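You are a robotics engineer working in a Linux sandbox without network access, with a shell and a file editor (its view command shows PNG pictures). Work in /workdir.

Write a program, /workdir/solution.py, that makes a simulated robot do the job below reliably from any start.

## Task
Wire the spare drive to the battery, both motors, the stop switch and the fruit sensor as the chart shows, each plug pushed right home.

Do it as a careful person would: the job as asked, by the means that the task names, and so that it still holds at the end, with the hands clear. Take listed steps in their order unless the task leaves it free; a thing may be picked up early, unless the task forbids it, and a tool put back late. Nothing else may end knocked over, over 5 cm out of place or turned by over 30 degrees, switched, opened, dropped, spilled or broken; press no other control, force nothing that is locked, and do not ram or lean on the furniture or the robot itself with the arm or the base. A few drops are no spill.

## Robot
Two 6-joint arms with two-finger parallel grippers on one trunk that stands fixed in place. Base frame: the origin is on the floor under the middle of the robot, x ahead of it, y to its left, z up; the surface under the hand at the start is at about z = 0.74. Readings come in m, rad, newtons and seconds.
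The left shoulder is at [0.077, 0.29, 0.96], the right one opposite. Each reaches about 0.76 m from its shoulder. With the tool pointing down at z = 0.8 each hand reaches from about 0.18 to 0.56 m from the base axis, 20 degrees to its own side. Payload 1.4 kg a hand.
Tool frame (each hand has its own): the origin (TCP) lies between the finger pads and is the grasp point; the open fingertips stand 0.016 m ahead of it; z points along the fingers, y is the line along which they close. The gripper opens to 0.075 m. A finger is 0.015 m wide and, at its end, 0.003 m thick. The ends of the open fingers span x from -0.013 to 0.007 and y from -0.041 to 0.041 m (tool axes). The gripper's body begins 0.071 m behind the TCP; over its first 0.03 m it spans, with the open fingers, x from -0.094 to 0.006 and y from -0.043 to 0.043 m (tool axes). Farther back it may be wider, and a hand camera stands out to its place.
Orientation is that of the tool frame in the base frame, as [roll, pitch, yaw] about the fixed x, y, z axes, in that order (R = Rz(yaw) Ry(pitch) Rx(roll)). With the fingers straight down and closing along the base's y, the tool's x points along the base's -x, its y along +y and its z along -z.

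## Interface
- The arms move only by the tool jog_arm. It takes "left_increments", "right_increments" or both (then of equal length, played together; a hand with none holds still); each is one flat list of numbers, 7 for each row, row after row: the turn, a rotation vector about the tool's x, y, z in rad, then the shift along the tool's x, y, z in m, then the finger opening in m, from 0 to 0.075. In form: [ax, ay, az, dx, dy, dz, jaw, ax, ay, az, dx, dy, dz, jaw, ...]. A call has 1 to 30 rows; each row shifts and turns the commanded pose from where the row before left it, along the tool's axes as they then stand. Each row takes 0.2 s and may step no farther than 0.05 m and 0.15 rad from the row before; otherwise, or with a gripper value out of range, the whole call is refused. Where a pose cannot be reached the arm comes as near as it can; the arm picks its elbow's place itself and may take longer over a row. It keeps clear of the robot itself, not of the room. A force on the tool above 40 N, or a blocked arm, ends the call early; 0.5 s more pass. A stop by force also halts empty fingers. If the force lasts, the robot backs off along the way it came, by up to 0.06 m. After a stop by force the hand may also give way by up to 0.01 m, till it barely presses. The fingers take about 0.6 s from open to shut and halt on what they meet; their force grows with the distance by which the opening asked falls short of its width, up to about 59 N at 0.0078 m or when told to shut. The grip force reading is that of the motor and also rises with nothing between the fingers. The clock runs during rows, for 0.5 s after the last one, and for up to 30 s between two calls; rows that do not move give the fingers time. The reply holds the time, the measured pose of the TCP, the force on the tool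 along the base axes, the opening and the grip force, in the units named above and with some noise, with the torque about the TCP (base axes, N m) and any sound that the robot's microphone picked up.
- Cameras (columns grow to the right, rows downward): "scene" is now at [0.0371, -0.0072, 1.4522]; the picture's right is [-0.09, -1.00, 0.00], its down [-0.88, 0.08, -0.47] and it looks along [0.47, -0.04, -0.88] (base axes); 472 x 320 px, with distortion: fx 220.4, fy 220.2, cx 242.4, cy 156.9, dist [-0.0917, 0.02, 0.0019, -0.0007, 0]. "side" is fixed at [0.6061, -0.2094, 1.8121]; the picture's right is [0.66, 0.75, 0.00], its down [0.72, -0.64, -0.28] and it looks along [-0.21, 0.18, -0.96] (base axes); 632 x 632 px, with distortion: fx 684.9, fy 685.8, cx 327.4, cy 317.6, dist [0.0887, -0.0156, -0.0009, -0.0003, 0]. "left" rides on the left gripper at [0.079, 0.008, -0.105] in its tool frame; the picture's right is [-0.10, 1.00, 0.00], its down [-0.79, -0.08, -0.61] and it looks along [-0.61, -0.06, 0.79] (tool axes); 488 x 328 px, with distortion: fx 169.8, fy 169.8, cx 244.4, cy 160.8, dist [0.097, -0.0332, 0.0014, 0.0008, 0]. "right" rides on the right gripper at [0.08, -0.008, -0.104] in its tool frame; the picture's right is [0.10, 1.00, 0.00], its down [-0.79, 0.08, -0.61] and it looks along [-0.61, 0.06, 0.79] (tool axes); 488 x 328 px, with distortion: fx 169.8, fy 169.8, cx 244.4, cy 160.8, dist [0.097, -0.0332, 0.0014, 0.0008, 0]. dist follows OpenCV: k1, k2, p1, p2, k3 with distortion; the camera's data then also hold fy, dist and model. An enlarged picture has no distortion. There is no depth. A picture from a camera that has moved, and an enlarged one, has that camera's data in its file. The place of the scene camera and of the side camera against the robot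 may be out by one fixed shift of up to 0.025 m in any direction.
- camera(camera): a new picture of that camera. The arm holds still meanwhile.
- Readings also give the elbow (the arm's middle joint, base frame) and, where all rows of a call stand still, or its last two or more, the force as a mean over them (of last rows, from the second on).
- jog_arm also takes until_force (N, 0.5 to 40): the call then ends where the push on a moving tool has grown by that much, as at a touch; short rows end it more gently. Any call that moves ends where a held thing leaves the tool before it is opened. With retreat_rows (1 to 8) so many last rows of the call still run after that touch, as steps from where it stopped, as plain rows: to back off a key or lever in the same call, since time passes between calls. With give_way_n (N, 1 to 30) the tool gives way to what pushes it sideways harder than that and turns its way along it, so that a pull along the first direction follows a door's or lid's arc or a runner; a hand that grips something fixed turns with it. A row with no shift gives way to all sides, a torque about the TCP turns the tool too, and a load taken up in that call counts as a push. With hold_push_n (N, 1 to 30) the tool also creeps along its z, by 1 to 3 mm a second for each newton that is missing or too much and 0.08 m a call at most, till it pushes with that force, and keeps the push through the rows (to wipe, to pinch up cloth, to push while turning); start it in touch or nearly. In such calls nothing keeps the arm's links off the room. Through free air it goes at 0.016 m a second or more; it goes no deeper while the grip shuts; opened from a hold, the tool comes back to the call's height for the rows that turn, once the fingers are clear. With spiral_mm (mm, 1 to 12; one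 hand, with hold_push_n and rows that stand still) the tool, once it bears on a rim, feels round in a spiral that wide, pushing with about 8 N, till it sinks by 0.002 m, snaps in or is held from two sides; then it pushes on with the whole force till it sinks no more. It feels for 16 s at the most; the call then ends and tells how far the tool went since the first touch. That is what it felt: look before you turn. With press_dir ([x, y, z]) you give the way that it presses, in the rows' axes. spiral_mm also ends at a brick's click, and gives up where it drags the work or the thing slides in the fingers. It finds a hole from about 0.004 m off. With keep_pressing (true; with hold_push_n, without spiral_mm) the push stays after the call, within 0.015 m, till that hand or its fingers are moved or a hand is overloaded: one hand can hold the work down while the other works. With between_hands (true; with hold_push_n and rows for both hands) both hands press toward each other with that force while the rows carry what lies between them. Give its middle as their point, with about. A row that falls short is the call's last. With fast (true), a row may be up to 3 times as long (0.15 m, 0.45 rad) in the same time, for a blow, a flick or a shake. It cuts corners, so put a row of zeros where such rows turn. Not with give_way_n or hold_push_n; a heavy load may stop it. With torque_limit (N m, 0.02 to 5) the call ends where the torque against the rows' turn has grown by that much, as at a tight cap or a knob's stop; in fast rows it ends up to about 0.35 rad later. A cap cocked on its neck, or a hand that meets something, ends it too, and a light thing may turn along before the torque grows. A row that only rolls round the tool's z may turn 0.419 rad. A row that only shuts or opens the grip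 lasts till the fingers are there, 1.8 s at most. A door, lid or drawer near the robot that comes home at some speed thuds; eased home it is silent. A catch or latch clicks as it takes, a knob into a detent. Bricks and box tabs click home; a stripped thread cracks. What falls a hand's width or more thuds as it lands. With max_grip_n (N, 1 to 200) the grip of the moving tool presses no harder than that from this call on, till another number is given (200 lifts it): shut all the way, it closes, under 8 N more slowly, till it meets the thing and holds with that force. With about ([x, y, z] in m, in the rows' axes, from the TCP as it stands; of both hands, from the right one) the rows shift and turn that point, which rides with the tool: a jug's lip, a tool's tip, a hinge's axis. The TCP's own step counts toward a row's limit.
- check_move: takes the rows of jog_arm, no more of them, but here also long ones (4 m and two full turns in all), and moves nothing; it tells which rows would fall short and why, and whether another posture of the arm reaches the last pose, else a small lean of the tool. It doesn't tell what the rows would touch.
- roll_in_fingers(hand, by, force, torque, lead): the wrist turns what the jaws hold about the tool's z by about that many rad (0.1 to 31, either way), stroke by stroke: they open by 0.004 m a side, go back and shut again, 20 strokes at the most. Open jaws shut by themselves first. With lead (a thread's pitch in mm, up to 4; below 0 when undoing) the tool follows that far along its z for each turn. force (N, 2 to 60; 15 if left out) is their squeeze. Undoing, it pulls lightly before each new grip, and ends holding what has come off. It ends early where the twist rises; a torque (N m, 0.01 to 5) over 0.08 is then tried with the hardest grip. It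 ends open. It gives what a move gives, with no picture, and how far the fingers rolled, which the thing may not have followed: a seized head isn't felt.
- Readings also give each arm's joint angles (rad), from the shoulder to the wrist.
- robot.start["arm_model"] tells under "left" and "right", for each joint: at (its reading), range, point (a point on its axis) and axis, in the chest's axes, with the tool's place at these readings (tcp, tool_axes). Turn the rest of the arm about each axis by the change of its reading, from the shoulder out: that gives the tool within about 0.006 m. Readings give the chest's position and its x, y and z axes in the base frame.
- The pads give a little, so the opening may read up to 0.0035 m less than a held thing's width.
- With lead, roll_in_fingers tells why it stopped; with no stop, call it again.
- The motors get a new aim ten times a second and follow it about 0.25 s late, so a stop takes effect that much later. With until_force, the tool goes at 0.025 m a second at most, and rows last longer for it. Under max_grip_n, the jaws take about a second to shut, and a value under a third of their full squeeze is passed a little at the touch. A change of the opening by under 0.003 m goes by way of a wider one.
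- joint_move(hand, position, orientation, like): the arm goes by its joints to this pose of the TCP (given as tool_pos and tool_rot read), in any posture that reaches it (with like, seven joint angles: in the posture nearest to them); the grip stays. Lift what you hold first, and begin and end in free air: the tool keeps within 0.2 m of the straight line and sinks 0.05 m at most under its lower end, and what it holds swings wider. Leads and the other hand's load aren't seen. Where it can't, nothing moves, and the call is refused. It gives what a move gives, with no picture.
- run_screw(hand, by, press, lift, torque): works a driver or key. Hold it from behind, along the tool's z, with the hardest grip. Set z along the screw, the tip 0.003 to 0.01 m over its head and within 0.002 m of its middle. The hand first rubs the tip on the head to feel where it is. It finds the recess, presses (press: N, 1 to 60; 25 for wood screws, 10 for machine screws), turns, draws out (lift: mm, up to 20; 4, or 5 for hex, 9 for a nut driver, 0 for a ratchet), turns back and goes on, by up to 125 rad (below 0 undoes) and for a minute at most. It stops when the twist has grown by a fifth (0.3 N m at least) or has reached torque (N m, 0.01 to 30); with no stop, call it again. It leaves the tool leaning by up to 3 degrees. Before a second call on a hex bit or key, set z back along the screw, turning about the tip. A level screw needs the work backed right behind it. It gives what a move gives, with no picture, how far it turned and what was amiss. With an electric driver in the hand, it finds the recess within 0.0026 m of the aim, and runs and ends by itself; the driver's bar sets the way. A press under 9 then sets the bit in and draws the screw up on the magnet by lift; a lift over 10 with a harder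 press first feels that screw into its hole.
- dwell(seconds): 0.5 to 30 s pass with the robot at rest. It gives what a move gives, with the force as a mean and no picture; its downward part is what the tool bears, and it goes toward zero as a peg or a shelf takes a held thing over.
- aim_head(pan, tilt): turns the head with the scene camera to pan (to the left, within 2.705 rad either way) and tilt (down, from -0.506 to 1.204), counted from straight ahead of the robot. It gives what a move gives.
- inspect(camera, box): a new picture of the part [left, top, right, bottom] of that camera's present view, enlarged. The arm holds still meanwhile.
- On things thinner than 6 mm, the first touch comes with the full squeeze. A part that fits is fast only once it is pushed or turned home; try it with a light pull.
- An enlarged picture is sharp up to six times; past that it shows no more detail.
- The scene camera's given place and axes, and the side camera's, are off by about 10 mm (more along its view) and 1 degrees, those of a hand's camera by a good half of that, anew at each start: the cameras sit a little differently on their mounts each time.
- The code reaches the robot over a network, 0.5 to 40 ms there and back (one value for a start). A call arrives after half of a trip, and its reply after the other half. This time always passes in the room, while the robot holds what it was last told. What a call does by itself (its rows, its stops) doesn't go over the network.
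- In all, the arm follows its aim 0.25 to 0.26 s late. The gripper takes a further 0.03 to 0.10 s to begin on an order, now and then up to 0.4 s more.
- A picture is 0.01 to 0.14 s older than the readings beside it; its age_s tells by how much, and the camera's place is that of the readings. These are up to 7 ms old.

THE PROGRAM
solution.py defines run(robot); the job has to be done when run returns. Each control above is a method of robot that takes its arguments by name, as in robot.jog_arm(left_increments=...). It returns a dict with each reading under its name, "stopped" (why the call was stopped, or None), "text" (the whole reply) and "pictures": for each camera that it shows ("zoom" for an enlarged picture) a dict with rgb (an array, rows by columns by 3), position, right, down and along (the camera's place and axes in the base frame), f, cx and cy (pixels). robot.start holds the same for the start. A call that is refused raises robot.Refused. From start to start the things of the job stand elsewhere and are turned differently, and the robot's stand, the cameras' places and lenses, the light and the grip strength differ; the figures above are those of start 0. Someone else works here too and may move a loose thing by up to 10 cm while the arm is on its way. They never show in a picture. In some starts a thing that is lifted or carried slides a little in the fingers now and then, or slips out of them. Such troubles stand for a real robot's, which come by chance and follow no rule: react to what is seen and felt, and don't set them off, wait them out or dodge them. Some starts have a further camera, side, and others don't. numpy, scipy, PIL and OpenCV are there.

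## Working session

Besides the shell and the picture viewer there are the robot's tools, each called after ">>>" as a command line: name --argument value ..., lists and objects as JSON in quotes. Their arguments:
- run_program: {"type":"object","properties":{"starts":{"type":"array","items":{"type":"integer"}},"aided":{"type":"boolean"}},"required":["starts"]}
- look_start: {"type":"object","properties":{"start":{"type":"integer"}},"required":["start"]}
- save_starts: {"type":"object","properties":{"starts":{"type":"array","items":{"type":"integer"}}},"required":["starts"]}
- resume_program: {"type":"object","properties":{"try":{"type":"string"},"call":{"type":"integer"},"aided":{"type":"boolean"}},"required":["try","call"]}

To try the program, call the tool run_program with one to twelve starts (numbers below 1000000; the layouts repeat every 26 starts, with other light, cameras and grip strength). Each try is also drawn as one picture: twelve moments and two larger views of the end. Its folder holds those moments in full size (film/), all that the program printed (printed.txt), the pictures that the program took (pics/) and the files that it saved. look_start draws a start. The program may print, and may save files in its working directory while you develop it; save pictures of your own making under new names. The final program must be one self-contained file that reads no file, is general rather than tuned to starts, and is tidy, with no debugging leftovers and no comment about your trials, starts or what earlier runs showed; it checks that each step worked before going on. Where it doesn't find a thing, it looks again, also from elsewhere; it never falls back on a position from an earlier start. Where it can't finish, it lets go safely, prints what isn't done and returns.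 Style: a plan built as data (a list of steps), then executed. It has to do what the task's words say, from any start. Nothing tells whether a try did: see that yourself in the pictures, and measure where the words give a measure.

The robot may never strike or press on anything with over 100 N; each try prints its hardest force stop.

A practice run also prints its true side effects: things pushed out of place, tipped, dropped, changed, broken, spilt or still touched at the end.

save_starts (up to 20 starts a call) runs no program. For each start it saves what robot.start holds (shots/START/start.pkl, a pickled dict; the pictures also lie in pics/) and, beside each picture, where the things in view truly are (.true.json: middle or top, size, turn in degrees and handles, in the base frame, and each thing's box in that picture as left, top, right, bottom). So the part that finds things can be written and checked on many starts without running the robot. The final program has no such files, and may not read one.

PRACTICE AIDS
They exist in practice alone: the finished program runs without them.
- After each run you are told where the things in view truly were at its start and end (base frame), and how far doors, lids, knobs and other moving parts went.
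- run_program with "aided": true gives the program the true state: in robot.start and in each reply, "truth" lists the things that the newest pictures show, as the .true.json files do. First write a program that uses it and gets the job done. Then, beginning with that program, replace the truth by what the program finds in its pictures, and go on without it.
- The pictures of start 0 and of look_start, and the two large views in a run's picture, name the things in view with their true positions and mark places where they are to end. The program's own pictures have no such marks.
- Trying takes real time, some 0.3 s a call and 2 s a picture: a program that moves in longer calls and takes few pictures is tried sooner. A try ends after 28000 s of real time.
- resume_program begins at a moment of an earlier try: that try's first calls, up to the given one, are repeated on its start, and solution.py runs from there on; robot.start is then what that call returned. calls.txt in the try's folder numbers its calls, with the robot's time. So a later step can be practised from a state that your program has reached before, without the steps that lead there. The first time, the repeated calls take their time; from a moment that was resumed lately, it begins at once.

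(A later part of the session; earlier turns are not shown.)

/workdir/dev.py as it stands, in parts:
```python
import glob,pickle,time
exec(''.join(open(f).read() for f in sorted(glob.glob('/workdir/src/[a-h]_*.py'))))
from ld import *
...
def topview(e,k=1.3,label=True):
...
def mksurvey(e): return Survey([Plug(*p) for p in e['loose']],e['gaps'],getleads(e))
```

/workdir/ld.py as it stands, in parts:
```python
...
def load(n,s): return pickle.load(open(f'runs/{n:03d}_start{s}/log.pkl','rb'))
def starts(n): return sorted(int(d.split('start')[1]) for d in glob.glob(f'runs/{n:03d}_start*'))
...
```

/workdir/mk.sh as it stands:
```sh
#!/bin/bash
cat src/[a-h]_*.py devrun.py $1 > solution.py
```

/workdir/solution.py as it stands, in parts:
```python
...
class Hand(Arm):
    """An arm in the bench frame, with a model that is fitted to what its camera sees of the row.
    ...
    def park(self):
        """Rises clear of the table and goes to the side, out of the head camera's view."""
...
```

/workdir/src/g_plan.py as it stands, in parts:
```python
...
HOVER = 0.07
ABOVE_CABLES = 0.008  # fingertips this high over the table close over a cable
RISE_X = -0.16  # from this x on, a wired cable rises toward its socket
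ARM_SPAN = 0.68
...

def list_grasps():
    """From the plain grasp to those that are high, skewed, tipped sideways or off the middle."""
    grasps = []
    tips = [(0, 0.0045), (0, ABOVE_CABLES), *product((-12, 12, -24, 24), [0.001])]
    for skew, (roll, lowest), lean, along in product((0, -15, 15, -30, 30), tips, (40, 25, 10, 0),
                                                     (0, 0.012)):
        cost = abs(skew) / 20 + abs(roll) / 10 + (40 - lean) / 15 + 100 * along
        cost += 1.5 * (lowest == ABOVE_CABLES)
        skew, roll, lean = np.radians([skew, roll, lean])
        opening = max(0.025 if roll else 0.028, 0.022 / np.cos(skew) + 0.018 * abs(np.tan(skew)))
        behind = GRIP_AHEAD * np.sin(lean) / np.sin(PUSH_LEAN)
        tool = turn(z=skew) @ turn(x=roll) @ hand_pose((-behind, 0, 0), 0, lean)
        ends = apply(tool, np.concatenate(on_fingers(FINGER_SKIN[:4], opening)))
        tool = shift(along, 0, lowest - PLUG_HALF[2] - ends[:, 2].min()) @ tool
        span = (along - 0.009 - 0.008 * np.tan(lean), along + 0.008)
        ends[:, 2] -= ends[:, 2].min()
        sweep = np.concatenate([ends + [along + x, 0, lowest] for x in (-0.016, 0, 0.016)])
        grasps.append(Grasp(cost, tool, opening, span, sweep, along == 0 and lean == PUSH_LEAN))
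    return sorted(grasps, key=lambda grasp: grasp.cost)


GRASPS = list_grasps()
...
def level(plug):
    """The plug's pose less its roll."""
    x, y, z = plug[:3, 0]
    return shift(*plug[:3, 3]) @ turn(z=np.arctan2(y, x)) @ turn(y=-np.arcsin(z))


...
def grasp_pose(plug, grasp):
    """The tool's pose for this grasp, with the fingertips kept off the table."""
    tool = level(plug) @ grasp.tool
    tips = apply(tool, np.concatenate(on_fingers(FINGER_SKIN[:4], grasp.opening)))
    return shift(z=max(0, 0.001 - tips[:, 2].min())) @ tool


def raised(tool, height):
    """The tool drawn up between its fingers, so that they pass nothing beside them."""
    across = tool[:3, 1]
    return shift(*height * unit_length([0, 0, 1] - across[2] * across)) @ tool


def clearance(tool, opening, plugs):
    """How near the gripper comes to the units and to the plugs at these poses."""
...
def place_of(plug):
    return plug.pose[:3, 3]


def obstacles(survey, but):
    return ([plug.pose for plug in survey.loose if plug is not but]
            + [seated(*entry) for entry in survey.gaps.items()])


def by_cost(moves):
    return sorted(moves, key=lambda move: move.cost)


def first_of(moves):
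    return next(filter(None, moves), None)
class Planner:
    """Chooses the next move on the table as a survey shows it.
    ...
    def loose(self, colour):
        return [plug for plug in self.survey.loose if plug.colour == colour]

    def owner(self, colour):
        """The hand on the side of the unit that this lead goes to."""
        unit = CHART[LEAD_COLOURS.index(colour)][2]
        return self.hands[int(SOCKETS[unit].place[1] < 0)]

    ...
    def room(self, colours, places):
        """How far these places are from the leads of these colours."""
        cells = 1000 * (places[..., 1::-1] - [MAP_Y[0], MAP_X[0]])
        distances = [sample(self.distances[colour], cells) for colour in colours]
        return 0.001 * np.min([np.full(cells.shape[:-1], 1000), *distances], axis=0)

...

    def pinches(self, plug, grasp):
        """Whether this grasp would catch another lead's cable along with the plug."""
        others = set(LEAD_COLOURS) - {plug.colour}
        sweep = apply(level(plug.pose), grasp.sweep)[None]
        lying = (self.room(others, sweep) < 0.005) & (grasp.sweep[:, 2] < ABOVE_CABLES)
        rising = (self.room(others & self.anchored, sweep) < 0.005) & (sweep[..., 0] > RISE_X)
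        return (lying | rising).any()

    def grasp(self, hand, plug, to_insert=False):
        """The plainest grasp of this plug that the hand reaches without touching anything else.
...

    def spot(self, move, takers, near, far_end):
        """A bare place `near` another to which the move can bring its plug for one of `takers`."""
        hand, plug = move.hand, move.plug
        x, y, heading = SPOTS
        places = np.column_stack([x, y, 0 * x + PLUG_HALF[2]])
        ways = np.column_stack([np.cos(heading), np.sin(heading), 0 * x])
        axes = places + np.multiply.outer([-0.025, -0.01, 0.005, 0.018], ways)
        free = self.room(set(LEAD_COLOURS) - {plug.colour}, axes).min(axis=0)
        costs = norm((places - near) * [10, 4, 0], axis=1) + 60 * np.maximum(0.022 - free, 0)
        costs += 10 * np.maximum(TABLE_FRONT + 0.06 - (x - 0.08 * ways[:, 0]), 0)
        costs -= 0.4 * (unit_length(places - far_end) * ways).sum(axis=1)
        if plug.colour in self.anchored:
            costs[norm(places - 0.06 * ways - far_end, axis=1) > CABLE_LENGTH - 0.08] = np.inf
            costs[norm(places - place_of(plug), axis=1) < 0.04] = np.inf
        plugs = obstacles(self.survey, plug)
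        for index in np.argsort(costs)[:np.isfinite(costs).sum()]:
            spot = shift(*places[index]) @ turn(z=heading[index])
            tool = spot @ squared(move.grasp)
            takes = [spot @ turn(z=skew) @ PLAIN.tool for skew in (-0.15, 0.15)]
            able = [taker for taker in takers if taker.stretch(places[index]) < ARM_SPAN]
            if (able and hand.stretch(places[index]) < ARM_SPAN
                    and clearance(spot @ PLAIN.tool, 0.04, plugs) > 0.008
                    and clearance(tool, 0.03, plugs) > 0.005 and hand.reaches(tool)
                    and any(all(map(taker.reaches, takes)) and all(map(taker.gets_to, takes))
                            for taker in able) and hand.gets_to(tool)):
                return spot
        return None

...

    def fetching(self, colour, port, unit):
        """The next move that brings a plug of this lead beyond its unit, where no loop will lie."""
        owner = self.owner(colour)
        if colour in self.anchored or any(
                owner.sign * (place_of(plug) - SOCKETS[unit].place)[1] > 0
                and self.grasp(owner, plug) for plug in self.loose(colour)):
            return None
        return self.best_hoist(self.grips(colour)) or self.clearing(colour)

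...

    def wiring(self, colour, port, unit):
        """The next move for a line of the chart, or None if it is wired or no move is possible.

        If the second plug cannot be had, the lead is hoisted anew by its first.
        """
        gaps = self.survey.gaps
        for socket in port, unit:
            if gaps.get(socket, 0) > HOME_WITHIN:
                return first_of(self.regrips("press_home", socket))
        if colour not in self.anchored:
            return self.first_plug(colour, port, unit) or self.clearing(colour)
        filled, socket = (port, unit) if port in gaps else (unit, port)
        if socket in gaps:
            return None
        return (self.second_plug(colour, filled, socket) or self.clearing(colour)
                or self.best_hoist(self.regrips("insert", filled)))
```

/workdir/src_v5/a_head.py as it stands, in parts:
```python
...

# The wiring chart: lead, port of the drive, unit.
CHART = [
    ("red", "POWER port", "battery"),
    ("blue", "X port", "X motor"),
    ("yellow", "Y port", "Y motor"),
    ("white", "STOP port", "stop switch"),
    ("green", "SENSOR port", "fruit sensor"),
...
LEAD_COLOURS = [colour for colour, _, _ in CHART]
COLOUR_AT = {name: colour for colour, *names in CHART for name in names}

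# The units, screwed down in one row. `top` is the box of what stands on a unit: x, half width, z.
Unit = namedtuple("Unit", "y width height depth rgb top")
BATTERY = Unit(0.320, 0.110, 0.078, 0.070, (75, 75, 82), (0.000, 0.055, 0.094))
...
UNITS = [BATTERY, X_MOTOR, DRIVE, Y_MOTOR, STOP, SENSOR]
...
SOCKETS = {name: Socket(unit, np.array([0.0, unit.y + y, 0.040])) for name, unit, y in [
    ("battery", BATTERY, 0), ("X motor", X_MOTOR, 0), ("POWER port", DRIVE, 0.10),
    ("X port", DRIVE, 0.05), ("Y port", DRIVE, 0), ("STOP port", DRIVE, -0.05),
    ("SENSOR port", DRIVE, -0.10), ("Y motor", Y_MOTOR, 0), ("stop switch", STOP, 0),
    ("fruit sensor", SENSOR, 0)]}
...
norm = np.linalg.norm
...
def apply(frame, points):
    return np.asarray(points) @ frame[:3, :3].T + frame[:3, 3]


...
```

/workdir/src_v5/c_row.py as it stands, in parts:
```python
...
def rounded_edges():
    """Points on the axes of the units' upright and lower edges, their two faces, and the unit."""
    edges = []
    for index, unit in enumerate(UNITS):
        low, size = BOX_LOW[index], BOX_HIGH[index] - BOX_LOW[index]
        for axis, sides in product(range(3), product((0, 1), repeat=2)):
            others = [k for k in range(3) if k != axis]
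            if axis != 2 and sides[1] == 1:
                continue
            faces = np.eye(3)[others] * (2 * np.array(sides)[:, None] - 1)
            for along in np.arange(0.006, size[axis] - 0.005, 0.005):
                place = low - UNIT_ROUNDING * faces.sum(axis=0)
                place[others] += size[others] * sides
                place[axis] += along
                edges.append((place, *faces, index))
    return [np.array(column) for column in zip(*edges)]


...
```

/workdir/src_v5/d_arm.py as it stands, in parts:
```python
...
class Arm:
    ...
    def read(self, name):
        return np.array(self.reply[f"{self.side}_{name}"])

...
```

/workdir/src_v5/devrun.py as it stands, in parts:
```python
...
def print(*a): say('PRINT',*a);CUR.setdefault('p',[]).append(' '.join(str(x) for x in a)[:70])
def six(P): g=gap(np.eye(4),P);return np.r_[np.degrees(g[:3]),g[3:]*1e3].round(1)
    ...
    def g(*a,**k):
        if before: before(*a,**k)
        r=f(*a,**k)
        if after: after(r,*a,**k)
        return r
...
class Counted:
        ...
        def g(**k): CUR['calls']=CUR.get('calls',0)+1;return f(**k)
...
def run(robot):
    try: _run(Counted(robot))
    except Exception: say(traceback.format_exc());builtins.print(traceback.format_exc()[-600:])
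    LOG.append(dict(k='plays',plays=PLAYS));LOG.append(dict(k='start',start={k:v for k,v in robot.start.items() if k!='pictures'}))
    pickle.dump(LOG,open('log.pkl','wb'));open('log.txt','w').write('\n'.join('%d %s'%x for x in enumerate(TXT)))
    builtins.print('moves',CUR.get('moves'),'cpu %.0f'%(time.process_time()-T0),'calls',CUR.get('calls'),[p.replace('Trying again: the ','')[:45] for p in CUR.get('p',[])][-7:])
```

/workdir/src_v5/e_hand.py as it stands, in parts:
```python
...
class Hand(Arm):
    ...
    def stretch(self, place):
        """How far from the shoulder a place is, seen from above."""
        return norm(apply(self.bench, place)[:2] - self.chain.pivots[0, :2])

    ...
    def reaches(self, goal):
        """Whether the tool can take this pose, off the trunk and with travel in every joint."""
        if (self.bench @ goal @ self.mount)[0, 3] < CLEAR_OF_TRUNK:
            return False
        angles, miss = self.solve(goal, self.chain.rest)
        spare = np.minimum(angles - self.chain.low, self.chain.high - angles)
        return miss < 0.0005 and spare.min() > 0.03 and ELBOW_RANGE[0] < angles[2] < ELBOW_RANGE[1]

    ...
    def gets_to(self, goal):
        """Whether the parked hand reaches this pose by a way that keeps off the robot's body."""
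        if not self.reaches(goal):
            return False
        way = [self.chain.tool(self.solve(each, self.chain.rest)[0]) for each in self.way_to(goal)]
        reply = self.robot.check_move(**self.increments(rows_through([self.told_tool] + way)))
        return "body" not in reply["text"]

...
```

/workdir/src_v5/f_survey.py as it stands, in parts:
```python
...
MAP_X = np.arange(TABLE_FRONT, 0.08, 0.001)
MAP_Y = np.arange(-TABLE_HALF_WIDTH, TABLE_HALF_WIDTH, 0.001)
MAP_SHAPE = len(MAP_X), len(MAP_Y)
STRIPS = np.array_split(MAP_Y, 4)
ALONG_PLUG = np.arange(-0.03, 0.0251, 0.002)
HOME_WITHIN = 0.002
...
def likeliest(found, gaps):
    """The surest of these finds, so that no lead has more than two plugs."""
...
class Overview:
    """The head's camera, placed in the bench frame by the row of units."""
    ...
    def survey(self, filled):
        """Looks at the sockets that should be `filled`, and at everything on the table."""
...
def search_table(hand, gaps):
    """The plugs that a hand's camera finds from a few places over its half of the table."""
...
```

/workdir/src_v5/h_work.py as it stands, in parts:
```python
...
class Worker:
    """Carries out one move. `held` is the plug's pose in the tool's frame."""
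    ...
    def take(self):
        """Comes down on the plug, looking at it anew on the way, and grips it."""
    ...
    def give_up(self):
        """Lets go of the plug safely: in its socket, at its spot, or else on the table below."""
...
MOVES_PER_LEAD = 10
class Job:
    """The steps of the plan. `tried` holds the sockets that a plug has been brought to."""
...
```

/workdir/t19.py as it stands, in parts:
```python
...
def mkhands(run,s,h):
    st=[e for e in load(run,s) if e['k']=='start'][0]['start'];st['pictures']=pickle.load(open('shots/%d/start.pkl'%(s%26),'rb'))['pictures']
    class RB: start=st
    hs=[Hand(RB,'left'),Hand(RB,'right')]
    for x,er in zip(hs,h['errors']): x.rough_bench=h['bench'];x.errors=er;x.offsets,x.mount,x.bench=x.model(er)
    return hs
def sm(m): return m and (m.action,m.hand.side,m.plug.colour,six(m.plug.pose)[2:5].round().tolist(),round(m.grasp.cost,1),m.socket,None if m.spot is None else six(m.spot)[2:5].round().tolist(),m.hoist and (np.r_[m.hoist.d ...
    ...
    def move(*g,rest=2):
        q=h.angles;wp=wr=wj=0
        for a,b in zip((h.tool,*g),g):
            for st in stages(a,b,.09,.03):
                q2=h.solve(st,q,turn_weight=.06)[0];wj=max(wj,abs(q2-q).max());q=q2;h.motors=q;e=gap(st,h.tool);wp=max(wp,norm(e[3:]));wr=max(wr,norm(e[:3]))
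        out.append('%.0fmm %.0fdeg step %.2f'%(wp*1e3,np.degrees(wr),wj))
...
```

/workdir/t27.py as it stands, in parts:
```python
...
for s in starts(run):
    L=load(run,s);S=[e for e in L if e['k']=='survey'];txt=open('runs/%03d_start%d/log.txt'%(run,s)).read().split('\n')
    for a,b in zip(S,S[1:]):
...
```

```bash
cd /workdir && sed -i 's/    class RB: start=st/    class RB:\n        start=st\n        def check_move(**k): return dict(text="")/' t19.py && cat > t40.py <<'EOF'
from t19 import *
new=Planner.pinches
def old(self,plug,grasp):
    others=set(LEAD_COLOURS)-{plug.colour};sweep=apply(level(plug.pose),grasp.sweep)[None]
    return ((self.room(others,sweep)<0.005)&(grasp.sweep[:,2]<ABOVE_CABLES)).any()
n=0
for run in (26,27,31):
  for s in starts(run):
    L=load(run,s);h=[e for e in L if e['k']=='hands'][0];hs=mkhands(run,s,h)
    T=open('runs/%03d_start%d/log.txt'%(run,s)).read().split('\n')
    for e in [e for e in L if e['k']=='survey']:
        mv=[t for t in T[e['n']:e['n']+2] if 'MOVE' in t]
        if not mv: continue
        w=mv[0].split();action,side,colour=w[4:7];sv=mksurvey(e)
        P=Planner(hs,sv,list({COLOUR_AT[x] for x in sv.gaps}),[]);n+=1
        res=[]
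        for f in(old,new):
            Planner.pinches=f
            res.append([(g and round(g.cost,1)) for p in P.loose(colour) for hd in hs for g in [P.grasp(hd,p)]])
        if res[0]!=res[1]:
            line=CHART[LEAD_COLOURS.index(colour)]
            m=P.wiring(*line) if action=='insert' or colour=='blue' else P.fetching(*line)
            print(run,s,e['n'],action,side,colour,res,'=>',m and sm(m)[:5])
print(n)
EOF
time python t40.py 2>&1 | cut -c1-230
```

```text
26 9 75 lay_down right green [[1.5, 3.7, 3.7, None], [1.5, 3.7, None, None]] => ('lay_down', 'right', 'green', [-97.0, -138.0, -150.0], 3.7)
26 9 128 insert right white [[None, 0.0, None, 1.5], [None, 0.0, None, None]] => ('insert', 'right', 'white', [28.0, -36.0, -372.0], 0.0)
26 9 164 insert right green [[None, 0.8, 4.0, 1.5], [None, 0.8, None, 4.3]] => ('insert', 'right', 'green', [-116.0, -212.0, -436.0], 0.8)
26 11 73 lay_down right green [[1.5, 3.0, 1.5, None], [1.5, 3.0, None, None]] => ('lay_down', 'right', 'green', [-96.0, -134.0, -122.0], 3.0)
26 11 116 insert right white [[None, 1.9, None, 0.0], [None, None, None, 0.0]] => ('insert', 'right', 'white', [-90.0, -117.0, -330.0], 0.0)
26 11 153 insert right green [[3.0, 1.5, None, 0.0], [None, None, None, 0.0]] => ('insert', 'right', 'green', [-84.0, -78.0, -453.0], 0.0)
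26 12 39 lay_down right blue [[None, 0.0, 4.2, 3.5], [None, 0.0, None, None]] => ('lay_down', 'right', 'blue', [-91.0, -50.0, -348.0], 0.0)
26 12 90 lay_down right green [[0.8, 0.8, 1.5, None], [0.8, 0.8, 3.9, None]] => ('lay_down', 'right', 'green', [-61.0, -150.0, -139.0], 0.8)
26 12 141 insert right white [[3.9, 2.7, None, 0.8], [None, None, None, 0.8]] => ('insert', 'right', 'white', [-115.0, -199.0, -392.0], 0.8)
26 13 122 insert right white [[None, 0.0, 3.5, 3.5], [None, 0.0, None, None]] => ('insert', 'right', 'white', [-84.0, -97.0, -343.0], 0.0)
26 13 160 insert right green [[None, 0.0, 4.0, 1.5], [None, 0.0, None, None]] => ('insert', 'right', 'green', [-96.0, -140.0, -469.0], 0.0)
26 14 38 insert left blue [[None, None, 1.5, 2.4], [None, None, None, None]] => ('lay_down', 'right', 'white', [-94.0, -132.0, -395.0], 0.0)
26 14 73 lay_down right green [[1.5, 5.0, 1.5, None], [1.5, 5.0, None, None]] => ('lay_down', 'right', 'green', [-109.0, -125.0, -143.0], 5.0)
26 15 56 insert left blue [[1.5, None], [2.4, None]] => ('insert', 'left', 'blue', [44.0, -127.0, 329.0], 2.4)
26 15 124 lay_down right green [[None, 0.0, 4.5, 3.7], [None, 0.0, None, None]] => None
26 15 167 insert right green [[None, 0.0, 3.7, 1.5], [None, 0.0, None, 2.7]] => ('insert', 'right', 'green', [-91.0, -149.0, -511.0], 0.0)
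26 16 42 insert left blue [[2.7, 0.0, None, 0.0], [None, 3.1, None, 0.0]] => ('lay_down', 'right', 'blue', [-90.0, -51.0, -386.0], 0.0)
26 16 123 insert right white [[None, 0.0, 2.7, 1.2], [None, 0.0, None, None]] => ('insert', 'right', 'white', [-101.0, -151.0, -450.0], 0.0)
26 16 158 insert right green [[None, 0.0, 7.1, 1.9], [None, 0.0, None, None]] => ('insert', 'right', 'green', [-90.0, -80.0, -522.0], 0.0)
26 17 135 insert right white [[1.2, 0.0, 3.5, 2.7], [1.2, 0.0, None, None]] => ('insert', 'right', 'white', [-88.0, -147.0, -362.0], 0.0)
26 17 175 insert right green [[None, 0.0, 3.9, 2.7], [None, 0.0, None, None]] => ('insert', 'right', 'green', [-85.0, -98.0, -478.0], 0.0)
26 18 90 insert right yellow [[None, 0.8, 1.5, 1.5], [None, 0.8, None, None]] => ('insert', 'right', 'yellow', [-97.0, -210.0, -348.0], 0.8)
26 18 126 insert right white [[None, 0.0, 4.9, 2.7], [None, 0.0, None, None]] => ('insert', 'right', 'white', [-83.0, -46.0, -426.0], 0.0)
27 20 82 insert right yellow [[None, 1.2, 2.2, 1.5], [None, 1.2, None, None]] => ('insert', 'right', 'yellow', [-96.0, -162.0, -330.0], 1.2)
27 21 192 insert right green [[4.0, 1.2, None, 0.0], [None, 1.2, None, 0.0]] => ('insert', 'right', 'green', [-93.0, -70.0, -509.0], 0.0)
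27 22 168 insert right green [[None, 0.0, 5.2, 3.7], [None, 0.0, None, None]] => ('insert', 'right', 'green', [-92.0, -77.0, -468.0], 0.0)
27 23 134 insert right white [[None, 0.0, 5.0, 0.0], [None, 0.0, None, None]] => ('insert', 'right', 'white', [-85.0, -80.0, -429.0], 0.0)
27 24 113 insert left blue [[1.5, 1.5], [2.5, 2.5]] => ('lay_down', 'left', 'blue', [62.0, -173.0, 296.0], 2.5)
27 24 133 lay_down right white [[None, 0.0, 2.2, 1.5], [None, 0.0, None, None]] => ('lay_down', 'right', 'white', [-93.0, -102.0, -288.0], 0.0)
27 24 190 insert right white [[None, 0.0, 3.7, 1.5], [None, 0.0, None, 1.9]] => ('insert', 'right', 'white', [-84.0, -105.0, -480.0], 0.0)
27 24 229 insert right green [[5.0, 1.2, None, 0.0], [6.6, 2.7, None, 0.0]] => ('insert', 'right', 'green', [-88.0, -76.0, -410.0], 0.0)
27 26 84 insert right yellow [[0.0, 1.0, 2.7, 1.5], [0.0, 1.0, 3.9, 1.5]] => ('insert', 'right', 'yellow', [-99.0, -218.0, -318.0], 1.5)
27 26 119 insert right white [[None, 0.0, 4.0, 1.5], [None, 0.0, None, None]] => ('insert', 'right', 'white', [-93.0, -124.0, -449.0], 0.0)
27 26 158 insert right green [[None, 0.0, None, 6.2], [None, 0.0, None, None]] => ('insert', 'right', 'green', [-90.0, -78.0, -515.0], 0.0)
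27 28 38 lay_down left blue [[None, 0.0, 4.0, 1.5], [None, 0.0, None, None]] => ('lay_down', 'right', 'blue', [-89.0, -48.0, -385.0], 0.0)
27 28 104 insert right yellow [[None, 0.0, 1.5, 1.5], [None, 0.0, None, None]] => ('insert', 'right', 'yellow', [-82.0, -148.0, -375.0], 0.0)
27 28 149 insert right white [[None, 4.0, None, 0.0], [None, 6.3, None, 0.0]] => ('insert', 'right', 'white', [-110.0, -162.0, -525.0], 0.0)
27 28 269 insert right green [[None, 0.0, 6.9, 1.5], [None, 0.0, None, None]] => ('insert', 'right', 'green', [-74.0, -87.0, -455.0], 0.0)
27 31 81 lay_down right green [[2.7, 2.2, 0.0, None], [7.8, None, 0.0, None]] => ('lay_down', 'left', 'green', [64.0, -140.0, 492.0], 0.0)
27 31 88 lay_down right green [[0.0, None, 2.2, 2.2], [0.0, None, 5.1, None]] => ('lay_down', 'left', 'green', [63.0, -140.0, 491.0], 0.0)
27 31 96 insert right yellow [[None, 0.0, 2.5, 1.5], [None, 0.0, None, None]] => ('insert', 'right', 'yellow', [-98.0, -195.0, -399.0], 0.0)
31 24 86 lay_down right white [[2.2, 0.8, None, 0.0], [None, None, None, 0.0]] => ('lay_down', 'right', 'white', [-92.0, -101.0, -288.0], 0.0)
31 24 181 insert right green [[2.7, 0.8, None, 0.0], [None, 0.8, None, 0.0]] => ('insert', 'right', 'green', [-88.0, -79.0, -439.0], 0.0)
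31 28 38 lay_down left blue [[None, 0.0, 4.0, 1.5], [None, 0.0, None, None]] => ('lay_down', 'right', 'blue', [-88.0, -48.0, -385.0], 0.0)
31 28 92 insert right yellow [[None, 0.0, 5.0, 1.5], [None, 0.0, 5.9, 1.5]] => ('insert', 'right', 'yellow', [-92.0, -184.0, -398.0], 0.0)
31 28 127 insert right white [[None, 0.0, 5.0, 1.5], [None, 0.0, None, None]] => ('insert', 'right', 'white', [-88.0, -122.0, -440.0], 0.0)
31 28 164 insert right green [[None, 0.0, None, 3.0], [None, 0.0, None, None]] => ('insert', 'right', 'green', [-90.0, -76.0, -504.0], 0.0)
31 31 81 lay_down right green [[2.2, 1.5, 0.0, None], [None, None, 0.0, None]] => ('lay_down', 'left', 'green', [64.0, -149.0, 494.0], 0.0)
31 31 198 insert right green [[None, 1.5, 5.0, 1.2], [None, 1.5, None, 1.2]] => ('insert', 'right', 'green', [-94.0, -157.0, -487.0], 1.5)
31 31 244 lay_down right blue [[None, 1.5, None, 2.2], [None, 1.5, None, None]] => ('lay_down', 'right', 'blue', [98.0, -162.0, -392.0], 1.5)
31 31 278 insert left blue [[0.0, None], [1.5, None]] => ('insert', 'left', 'blue', [68.0, -141.0, 434.0], 1.5)
31 1014 81 insert right yellow [[0.0, 1.5, 2.7, 1.5], [0.0, 1.5, None, 2.4]] => ('insert', 'right', 'yellow', [-100.0, -218.0, -318.0], 1.5)
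31 1014 152 insert right green [[None, 0.0, 3.2, 2.5], [None, 0.0, None, None]] => ('insert', 'right', 'green', [-90.0, -81.0, -513.0], 0.0)
31 1015 38 lay_down right blue [[None, 1.5, 3.0, 1.5], [None, 1.5, None, None]] => ('lay_down', 'right', 'blue', [-92.0, -131.0, -328.0], 1.5)
31 1015 89 insert right yellow [[None, 0.0, None, 5.2], [None, 0.0, None, None]] => ('insert', 'right', 'yellow', [-92.0, -214.0, -352.0], 0.0)
31 1015 128 insert right white [[None, 0.0, 3.7, 0.8], [None, 0.0, 4.6, 0.8]] => ('insert', 'right', 'white', [-95.0, -121.0, -411.0], 0.0)
31 1015 174 insert right green [[None, 0.0, None, 1.5], [None, 0.0, None, None]] => ('insert', 'right', 'green', [-80.0, -154.0, -469.0], 0.0)
31 1016 39 lay_down left blue [[None, 0.0, 4.0, 1.5], [None, 0.0, None, None]] => ('lay_down', 'right', 'blue', [-89.0, -48.0, -384.0], 0.0)
31 1016 140 insert right white [[None, 0.0, None, 0.0], [None, 0.0, None, 1.5]] => ('insert', 'right', 'white', [-91.0, -121.0, -442.0], 0.0)
31 1017 91 insert right yellow [[None, 0.0, 2.5, 1.5], [None, 0.0, None, 3.4]] => ('insert', 'right', 'yellow', [-96.0, -177.0, -361.0], 0.0)
31 1017 132 insert right white [[None, 0.8, None, 6.9], [None, 0.8, None, None]] => ('insert', 'right', 'white', [-70.0, -28.0, -359.0], 0.8)
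31 1017 171 insert right green [[None, 0.0, 5.0, 2.5], [None, 0.0, None, None]] => ('insert', 'right', 'green', [-95.0, -138.0, -460.0], 0.0)
31 1020 38 lay_down right blue [[None, 0.0, 1.9, 1.5], [None, 0.0, 1.9, 1.9]] => ('lay_down', 'right', 'blue', [-79.0, -76.0, -300.0], 0.0)
31 1020 126 insert right white [[None, 0.0, 4.9, 1.2], [None, 0.0, None, None]] => ('insert', 'right', 'white', [-90.0, -106.0, -458.0], 0.0)
31 1020 163 insert right green [[4.0, 2.2, None, 0.0], [None, None, None, 0.0]] => ('insert', 'right', 'green', [-91.0, -81.0, -393.0], 0.0)
31 1021 117 insert right white [[2.2, 0.8, None, 0.0], [None, 0.8, None, 0.0]] => ('insert', 'right', 'white', [-95.0, -152.0, -437.0], 0.0)
31 1021 154 insert right green [[None, 0.0, 5.5, 4.7], [None, 0.0, None, None]] => ('insert', 'right', 'green', [-90.0, -111.0, -518.0], 0.0)
31 1022 126 insert right white [[None, 0.0, 2.7, None], [None, 0.0, None, None]] => ('insert', 'right', 'white', [-86.0, -97.0, -444.0], 0.0)
369
real	1m29.604s
user	1m28.553s
sys	0m1.123s
```

```bash
cd /workdir && cat > t41.py <<'EOF'
from t19 import *
ims=[]
for run,s,n in [(26,14,38),(26,16,42)]:
    L=load(run,s);h=[e for e in L if e['k']=='hands'][0];hs=mkhands(run,s,h)
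    e=[e for e in L if e['k']=='survey' and e['n']==n][0];sv=mksurvey(e)
    for p in sv.loose:
        if p.colour=='blue': print(s,six(p.pose),p.covered,[round(x.stretch(place_of(p)),2) for x in hs])
    ims.append(topview(e,1.1))
cv2.imwrite('v/a.png',np.vstack(ims)[...,::-1])
EOF
python t41.py
```

```text
14 [   6.1  -10.   -82.6  -10.  -259.3    8.5] [] [np.float64(0.66), np.float64(0.48)]
14 [  -8.2  -11.5   95.2 -162.3  175.1    7.7] [] [np.float64(0.31), np.float64(0.65)]
16 [-10.3 -12.6  90.3 -56.5  78.7   8.7] [] [np.float64(0.49), np.float64(0.53)]
16 [   7.5  -13.7  -90.3  -50.6 -385.8    8.1] [0.014] [np.float64(0.84), np.float64(0.45)]
```

View /workdir/v/a.png

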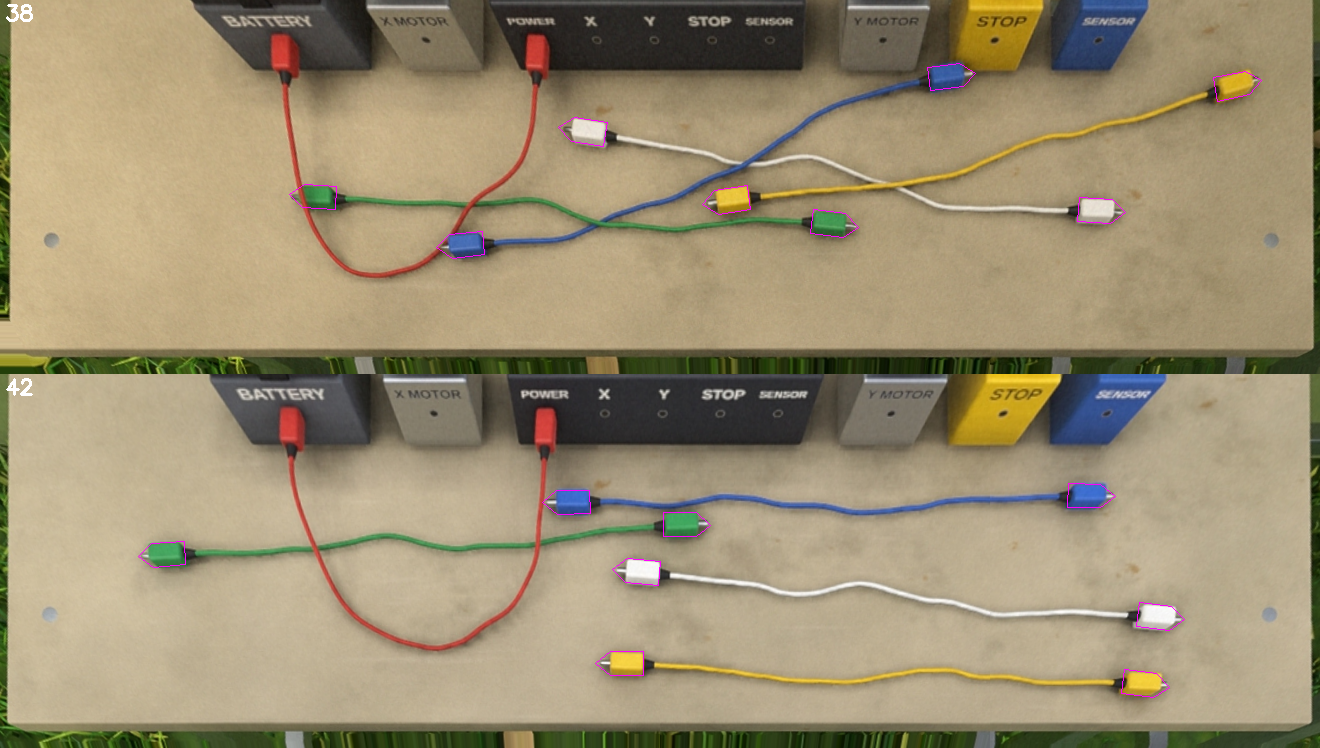

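```bash
cd /workdir && python - <<'EOF'
def sub(f,a,b):
    s=open(f).read();assert s.count(a)==1,(f,a,s.count(a));open(f,'w').write(s.replace(a,b))
s=open('src/g_plan.py').read()
i=s.index('    def pinches(');j=s.index('    def spot(')
s=s[:i]+'''    def snagging(self, plug, grasp):
        """The cost of the risk that this grasp catches another lead along with the plug."""
        others = set(LEAD_COLOURS) - {plug.colour}
        sweep = apply(level(plug.pose), grasp.sweep)[None]
        lying = (self.room(others, sweep) < 0.005) & (grasp.sweep[:, 2] < ABOVE_CABLES)
        rising = (self.room(others & self.anchored, sweep) < 0.005) & (sweep[..., 0] > RISE_X)
        covered = (grasp.span[0] < plug.covered) & (plug.covered < grasp.span[1])
        return np.inf if lying.any() or covered.any() else 10 * rising.any()

    def grasp(self, hand, plug, to_insert=False):
        """The plainest grasp of this plug that the hand reaches without touching anything else.

        It is none that has failed at this place, and each one that has adds to its cost.
        """
        if hand.stretch(place_of(plug)) > ARM_SPAN:
            return None
        plugs = [other for other in obstacles(self.survey, plug)
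                 if norm(other[:3, 3] - place_of(plug)) < 0.22]
        failed = [move.grasp.tool for move in self.failed
                  if move.hand is hand and norm(place_of(move.plug) - place_of(plug)) < 0.01]
        grasps = [grasp._replace(cost=grasp.cost + self.snagging(plug, grasp) + 2 * len(failed))
                  for grasp in GRASPS if (grasp.inserts or not to_insert)
                  and all(grasp.tool is not other for other in failed)]
        for grasp in by_cost(grasp for grasp in grasps if grasp.cost < np.inf):
            tool = grasp_pose(plug.pose, grasp)
            if (all(clearance(raised(tool, height), grasp.opening, plugs) > 0.0025
                    for height in (0, 0.015, 0.03, 0.05, HOVER))
                    and hand.reaches(raised(tool, HOVER)) and hand.gets_to(tool)):
                return grasp
        return None

'''+s[j:]
open('src/g_plan.py','w').write(s)
sub('src/g_plan.py','RISE_X = -0.16 ','RISE_X = -0.145 ')
sub('src/g_plan.py','''def by_cost(moves):
    return sorted(moves, key=lambda move: move.cost)


''','')
sub('src/g_plan.py','''def list_grasps():''','''def by_cost(choices):
    return sorted(choices, key=lambda choice: choice.cost)


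def list_grasps():''')
sub('src/g_plan.py','return sorted(grasps, key=lambda grasp: grasp.cost)','return by_cost(grasps)')
sub('src/g_plan.py','''        free = self.room(set(LEAD_COLOURS) - {plug.colour}, axes).min(axis=0)
        costs = norm((places - near) * [10, 4, 0], axis=1) + 60 * np.maximum(0.022 - free, 0)
''','''        free = self.room(set(LEAD_COLOURS) - {plug.colour}, axes).min(axis=0)
        free = np.minimum(free, self.room(self.anchored - {plug.colour}, axes).min(axis=0) - 0.01)
        costs = norm((places - near) * [10, 4, 0], axis=1) + 60 * np.maximum(0.022 - free, 0)
''')
EOF
cat > t40.py <<'EOF'
from t19 import *
import re
n=0
for run in (26,27,31):
  for s in starts(run):
    L=load(run,s);h=[e for e in L if e['k']=='hands'][0];hs=mkhands(run,s,h)
    T=open('runs/%03d_start%d/log.txt'%(run,s)).read().split('\n');lifted=[]
    for e in [e for e in L if e['k']=='survey']:
        mv=[t for t in T[e['n']:e['n']+2] if 'MOVE' in t]
        if not mv: continue
        w=mv[0].split();action,side,colour=w[4:7];sv=mksurvey(e)
        P=Planner(hs,sv,list(lifted),[]);n+=1;lifted.append(colour)
        line=CHART[LEAD_COLOURS.index(colour)]
        m=P.wiring(*line) if action=='insert' or colour=='blue' else P.fetching(*line)
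        cost=float(re.search(r'grasp ([\d.]+)',mv[0])[1]);sp=re.findall(r'\[([^]]*)\]',mv[0].split('->')[1])
        old=np.array(sp[0].split(),float) if sp and 'None None' not in mv[0] else None
        moved=m and action=='lay_down' and m.spot is not None and old is not None and len(old)==3 and norm(six(m.spot)[3:5]-old[1:])>25
        if not m or (m.action,m.hand.side,m.plug.colour)!=(action,side,colour) or abs(m.grasp.cost-cost)>.11 or moved:
            print(run,s,e['n'],action,side,colour,cost,old,'=>',m and [str(x) for x in sm(m)[:7]])
print(n)
EOF
time python t40.py 2>&1 | tr -d "'" | sed 's/\.0\b//g' | cut -c1-170
```

```text
26 12 117 lay_down right yellow 4.2 [ -75. -120. -260.] => None
26 12 124 insert right yellow 0 [ -60. -100. -200.] => [insert, right, yellow, [-48, -128, -258], 0.8, Y motor, [-60, -100, -200]]
26 13 61 insert left blue 0.8 [  60. -110.  200.] => [insert, left, blue, [62, -112, 422], 0, X motor, [60, -110, 200]]
26 14 38 insert left blue 1.5 [ -75. -110.   40.] => [insert, left, blue, [95, -162, 175], 2.2, X port, [-75, -110, 40]]
26 14 100 lay_down right yellow 0 [  60. -110.    0.] => None
26 15 56 insert left blue 1.5 [  90. -110.  220.] => [insert, left, blue, [44, -127, 329], 2.4, X motor, [90, -110, 220]]
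26 15 124 lay_down right green 0 [ -90. -150. -520.] => None
26 16 42 insert left blue 2.7 [ -45. -120.   80.] => [lay_down, right, blue, [-90, -51, -386], 0, None, [0, -80, -80]]
26 17 111 lay_down right yellow 0 [  60. -100.   60.] => None
26 19 55 insert left blue 0.8 [ -90. -120.   40.] => [insert, left, blue, [-35, -114, 75], 0, X port, [-90, -120, 40]]
27 20 82 insert right yellow 0.8 [  90. -150.  -60.] => [insert, right, yellow, [-96, -162, -330], 1.2, Y port, [90, -150, -80]]
27 21 73 lay_down left blue 4.9 [  75. -120.  200.] => [insert, left, blue, [67, -125, 425], 3.9, X motor, [75, -130, 220]]
27 21 84 lay_down left blue 5.9 [  75. -120.  200.] => [insert, left, blue, [67, -125, 424], 3.9, X motor, [75, -130, 220]]
27 23 73 insert left blue 1.2 [  60. -120.  240.] => [insert, left, blue, [29, -97, 202], 1.5, X motor, [60, -120, 240]]
27 24 55 insert left blue 1.5 [ -75. -140.   80.] => [insert, left, blue, [44, -165, -28], 0.8, X port, [-75, -140, 80]]
27 24 62 insert left blue 1.9 [ -75. -140.   80.] => [insert, left, blue, [44, -165, -28], 0.8, X port, [-75, -140, 80]]
27 24 68 insert left blue 2.2 [ -75. -140.   80.] => [insert, left, blue, [44, -165, -28], 0.8, X port, [-75, -140, 80]]
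27 24 77 insert left blue 3 [ -75. -140.   80.] => [insert, left, blue, [43, -165, -28], 0.8, X port, [-75, -140, 80]]
27 24 83 lay_down left blue 1 [ 90. -80. 520.] => [insert, left, blue, [44, -166, -28], 0.8, X port, [-75, -140, 80]]
27 24 93 insert left blue 1.2 [ -90. -140.   60.] => [insert, left, blue, [-65, -112, 70], 1.5, X port, [-90, -140, 60]]
27 28 38 lay_down left blue 4 [ 75. -80. 480.] => [lay_down, right, blue, [-89, -48, -385], 0, None, [15, -130, 80]]
27 28 141 lay_down right white 3.7 [ -90. -160. -520.] => None
27 28 249 insert right white 0 [ -90.  -90. -260.] => [insert, right, white, [-58, -87, -310], 0.8, stop switch, [-75, -140, -340]]
27 31 81 lay_down right green 2.2 [ -90. -150. -520.] => [lay_down, left, green, [64, -140, 492], 0, None, [45, -140, -60]]
27 31 88 lay_down right green 2.2 [ -90. -150. -520.] => [lay_down, left, green, [63, -140, 491], 0, None, [45, -140, -60]]
27 31 131 insert right white 0.8 [  90. -110.  -80.] => [insert, right, white, [-82, -115, -387], 1.2, STOP port, [60, -110, -80]]
27 31 162 insert right white 1.5 [  90. -110.  -80.] => [insert, right, white, [-74, -116, -435], 1.2, STOP port, [60, -110, -80]]
31 28 38 lay_down left blue 4 [ 75. -80. 480.] => [lay_down, right, blue, [-88, -48, -385], 0, None, [30, -130, 80]]
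31 31 81 lay_down right green 1.5 [ -90. -150. -520.] => [lay_down, left, green, [64, -149, 494], 0, None, [45, -130, 0]]
31 31 278 insert left blue 0 [ 75. -80. 260.] => [insert, left, blue, [68, -141, 434], 1.5, X motor, [45, -80, 280]]
31 1015 109 insert right yellow 0 [ -90.  -80. -220.] => [insert, right, yellow, [-53, -85, -363], 0.8, Y motor, [-90, -80, -220]]
31 1016 39 lay_down left blue 4 [ 75. -80. 480.] => [lay_down, right, blue, [-89, -48, -384], 0, None, [45, -110, 200]]
369
real	2m21.013s
user	2m16.777s
sys	0m4.326s
```

```bash
cd /workdir && cat > mkfinal.py <<'EOF'
import glob,re,ast,collections
parts=[open(f).read().strip('\n') for f in sorted(glob.glob('src/[a-h]_*.py'))]
s='\n\n\n'.join(parts)+'\n'
s=re.sub(r'\n{4,}','\n\n\n',s)
s=re.sub(r'\n{3,}(    +\S)',r'\n\n\1',s)
s=re.sub(r'(\n# -{20,}[^\n]*\n)\n+(def|class)',r'\1\n\2',s)
open('solution.py','w').write(s)
tree=ast.parse(s)
names=collections.Counter(re.findall(r'[A-Za-z_]\w*',re.sub(r'""".*?"""|#[^\n]*','',s,flags=re.S)))
defs=set()
for n in ast.walk(tree):
    if isinstance(n,(ast.FunctionDef,ast.ClassDef)): defs.add(n.name)
    if isinstance(n,ast.Name) and isinstance(n.ctx,ast.Store): defs.add(n.id)
    if isinstance(n,ast.Attribute) and isinstance(n.ctx,ast.Store): defs.add(n.attr)
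    if isinstance(n,ast.alias): defs.add(n.asname or n.name)
print('once:',[d for d in defs if names[d]<2])
for f in ast.walk(tree):
    if isinstance(f,ast.FunctionDef):
        ld={n.id for n in ast.walk(f) if isinstance(n,ast.Name) and isinstance(n.ctx,ast.Load)}
        st={n.id for n in ast.walk(f) if isinstance(n,ast.Name) and isinstance(n.ctx,ast.Store)}|{a.arg for a in f.args.args}
        if st-ld-{'_','self'}: print('unused in',f.name,st-ld-{'_','self'})
print('long:',[(i+1,len(l)) for i,l in enumerate(s.split('\n')) if len(l)>100 or l!=l.rstrip()],'lines',s.count('\n'))
EOF
python mkfinal.py; python -c "import solution"; grep -n -i "open(\|pickle\|truth\|start [0-9]\|debug\|trial" solution.py | grep -v "trials\|lambda trial\|trial = \|(trial)\|, trial" ; sed -n '/^class Job/,$p' solution.py
```

```text
once: ['MAP_SHAPE', 'run']
unused in rounded_edges {'unit'}
unused in fetching {'port'}
long: [] lines 1717
class Job:
    """The steps of the plan. `tried` holds the sockets that a plug has been brought to."""

    def __init__(self, robot):
        self.robot = robot
        self.hands = [Hand(robot, "left"), Hand(robot, "right")]
        self.overview, self.survey = None, None
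        self.tried, self.lifted, self.failed = set(), [], []

    def find_bench(self):
        for hand in self.hands:
            hand.park()
        self.overview = Overview(self.robot)

    def calibrate(self):
        for hand in self.hands:
            hand.calibrate(self.overview.bench)
            hand.park()

    def look(self):
        self.survey = self.survey or self.overview.survey(self.tried)
        return self.survey

    def look_for(self, colour):
        """Surveys the table; if this lead lacks a plug to go on with, also by the hands."""
        loose, gaps, _ = self.look()
        if (sum(COLOUR_AT[socket] == colour for socket in gaps) < 2
                and all(plug.colour != colour for plug in loose)):
            finds = [find for hand in self.hands for find in search_table(hand, gaps)]
            loose = loose + [plug for plug in likeliest(finds, gaps) if plug.colour == colour]
        return self.survey._replace(loose=loose)

    def work_on(self, next_move, line):
        for _ in range(MOVES_PER_LEAD):
            planner = Planner(self.hands, self.look_for(line[0]), self.lifted, self.failed)
            move = next_move(planner, *line)
            if move is None:
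                return
            self.perform(move)

    def fetch(self, *line):
        self.work_on(Planner.fetching, line)

    def wire(self, *line):
        self.work_on(Planner.wiring, line)

    def perform(self, move):
        """Carries out a move and parks the hand."""
        worker = Worker(move, set(SOCKETS) - set(self.survey.gaps))
        self.survey = None
        if move.action == "insert":
            self.tried.add(move.socket)
        try:
            worker.take()
            self.lifted.append(move.plug.colour)
            getattr(worker, move.action)()
        except Setback as setback:
            print(f"Trying again: {setback}.")
            self.failed.append(move)
            with suppress(Setback):
                worker.give_up()
        move.hand.park()

    def report(self):
        gaps = self.look().gaps
        undone = [socket for socket in SOCKETS if gaps.get(socket, 1) > HOME_WITHIN]
        print(f"Not done: no plug is home in the {', '.join(undone)}." if undone else
              "All ten plugs are home.")


PLAN = [("find_bench",), ("calibrate",),
        *[("wire", *line) for line in CHART[:2]],
        *[("fetch", *line) for line in CHART[3:]],
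        *[("wire", *line) for line in CHART[2:] + CHART],
        ("report",)]


def run(robot):
    job = Job(robot)
    try:
        for name, *arguments in PLAN:
            getattr(job, name)(*arguments)
    except Setback as setback:
        print(f"Not done: the wiring is unfinished, as {setback}.")
```

```bash
cd /workdir && python - <<'EOF'
def sub(f,a,b):
    s=open(f).read();assert s.count(a)==1,(f,a,s.count(a));open(f,'w').write(s.replace(a,b))
sub('src/f_survey.py','MAP_SHAPE = len(MAP_X), len(MAP_Y)\n','')
sub('src/c_row.py','for index, unit in enumerate(UNITS):','for index in range(len(UNITS)):')
s=open('src/a_head.py').read();i=s.index('# The wiring chart');j=s.index('\n# The units, screwed')
s=s[:i]+'''# The wiring chart: for each lead, the port of the drive and the unit.
CHART = {
    "red": ("POWER port", "battery"),
    "blue": ("X port", "X motor"),
    "yellow": ("Y port", "Y motor"),
    "white": ("STOP port", "stop switch"),
    "green": ("SENSOR port", "fruit sensor"),
}
LEAD_COLOURS = list(CHART)
COLOUR_AT = {name: colour for colour, names in CHART.items() for name in names}
'''+s[j:];open('src/a_head.py','w').write(s)
g='src/g_plan.py'
sub(g,'''        unit = CHART[LEAD_COLOURS.index(colour)][2]
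''','''        _, unit = CHART[colour]
''')
sub(g,'def fetching(self, colour, port, unit):','def fetching(self, colour):')
sub(g,'''        owner = self.owner(colour)
        if colour in self.anchored or any(
                owner.sign * (place_of(plug) - SOCKETS[unit].place)[1] > 0
''','''        owner, unit = self.owner(colour), SOCKETS[CHART[colour][1]]
        if colour in self.anchored or any(
                owner.sign * (place_of(plug) - unit.place)[1] > 0
''')
sub(g,'''    def wiring(self, colour, port, unit):
        """The next move for a line of the chart, or None if it is wired or no move is possible.
''','''    def wiring(self, colour):
        """The next move for this lead, or None if it is wired or no move is possible.
''')
sub(g,'''        gaps = self.survey.gaps
        for socket in port, unit:''','''        gaps, (port, unit) = self.survey.gaps, CHART[colour]
        for socket in port, unit:''')
h='src/h_work.py'
s=open(h).read();i=s.index('class Job:')
s=s[:i]+'''class Job:
    """The steps of the plan.

    `tried` holds the sockets that a plug has been brought to, `home` those where one was last
    seen home. `survey` is None once a move has made it out of date.
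    """

    def __init__(self, robot):
        self.robot = robot
        self.hands = [Hand(robot, "left"), Hand(robot, "right")]
        self.overview, self.survey = None, None
        self.tried, self.home = set(), set()
        self.lifted, self.failed = [], []

    def find_bench(self):
        for hand in self.hands:
            hand.park()
        self.overview = Overview(self.robot)

    def calibrate(self):
        for hand in self.hands:
            hand.calibrate(self.overview.bench)
            hand.park()

    def fetch(self, colour):
        self.work_on(colour, Planner.fetching)

    def wire(self, colour):
        """Wires this lead, having made sure that those before it in the chart are still home."""
        for lead in LEAD_COLOURS[:LEAD_COLOURS.index(colour) + 1]:
            self.work_on(lead, Planner.wiring)

    def check(self):
        """Goes over all leads again and mends what is not home."""
        for lead in 2 * LEAD_COLOURS:
            self.work_on(lead, Planner.wiring)
        self.look()

    def look(self):
        self.survey = self.survey or self.overview.survey(self.tried)
        self.home = {socket for socket, short in self.survey.gaps.items() if short <= HOME_WITHIN}
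        return self.survey

    def look_for(self, colour):
        """Surveys the table; if this lead lacks a plug to go on with, also by the hands."""
        loose, gaps, _ = self.look()
        if not set(CHART[colour]) <= set(gaps) and all(plug.colour != colour for plug in loose):
            finds = [find for hand in self.hands for find in search_table(hand, gaps)]
            loose = loose + [plug for plug in likeliest(finds, gaps) if plug.colour == colour]
        return self.survey._replace(loose=loose)

    def work_on(self, colour, next_move):
        """Looks and moves by turns until the planner has nothing more to do for this lead."""
        for _ in range(MOVES_PER_LEAD):
            planner = Planner(self.hands, self.look_for(colour), self.lifted, self.failed)
            move = next_move(planner, colour)
            if move is None:
                return
            self.perform(move)

    def perform(self, move):
        """Carries out a move and parks the hand."""
        worker = Worker(move, set(SOCKETS) - set(self.survey.gaps))
        self.survey = None
        if move.action == "insert":
            self.tried.add(move.socket)
        try:
            worker.take()
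            self.lifted.append(move.plug.colour)
            getattr(worker, move.action)()
        except Setback as setback:
            print(f"Setback with the {move.plug.colour} lead: {setback}.")
            self.failed.append(move)
            with suppress(Setback):
                worker.give_up()
        move.hand.park()


PLAN = [
    (Job.find_bench,),
    (Job.calibrate,),
    (Job.wire, "red"),
    (Job.wire, "blue"),
    (Job.fetch, "white"),
    (Job.fetch, "green"),
    (Job.wire, "yellow"),
    (Job.wire, "white"),
    (Job.wire, "green"),
    (Job.check,),
]


def run(robot):
    job = Job(robot)
    try:
        for step, *arguments in PLAN:
            step(job, *arguments)
    except Setback as setback:
        print(f"Giving up: {setback}.")
    undone = [socket for socket in SOCKETS if socket not in job.home]
    print(f"Not done: no plug is home in the {', '.join(undone)}." if undone else
          "All ten plugs are home.")
'''
open(h,'w').write(s)
sub('devrun.py',"p.replace('Trying again: the ','')[:45]","p.replace('Setback with the ','')[:55]")
sub('t40.py',"line=CHART[LEAD_COLOURS.index(colour)]","line=[colour]")
EOF
grep -n "CHART" src/*.py; python mkfinal.py; python -c "import solution"; sed -i 's/for run in (26,27,31)/for run in (31,)/' t40.py; python t40.py 2>&1 | tr -d "'" | sed 's/\.0\b//g' | cut -c1-150; rm -rf src_v6; cp -r src src_v6; cp solution.py final_v1.py
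```

```text
src/a_head.py:23:CHART = {
src/a_head.py:30:LEAD_COLOURS = list(CHART)
src/a_head.py:31:COLOUR_AT = {name: colour for colour, names in CHART.items() for name in names}
src/g_plan.py:134:        _, unit = CHART[colour]
src/g_plan.py:299:        owner, unit = self.owner(colour), SOCKETS[CHART[colour][1]]
src/g_plan.py:332:        gaps, (port, unit) = self.survey.gaps, CHART[colour]
src/h_work.py:259:        if not set(CHART[colour]) <= set(gaps) and all(plug.colour != colour for plug in loose):
once: ['run']
long: [] lines 1734
31 28 38 lay_down left blue 4 [ 75. -80. 480.] => [lay_down, right, blue, [-88, -48, -385], 0, None, [30, -130, 80]]
31 31 81 lay_down right green 1.5 [ -90. -150. -520.] => [lay_down, left, green, [64, -149, 494], 0, None, [45, -130, 0]]
31 31 278 insert left blue 0 [ 75. -80. 260.] => [insert, left, blue, [68, -141, 434], 1.5, X motor, [45, -80, 280]]
31 1015 109 insert right yellow 0 [ -90.  -80. -220.] => [insert, right, yellow, [-53, -85, -363], 0.8, Y motor, [-90, -80, -220]]
31 1016 39 lay_down left blue 4 [ 75. -80. 480.] => [lay_down, right, blue, [-89, -48, -384], 0, None, [45, -110, 200]]
123
```

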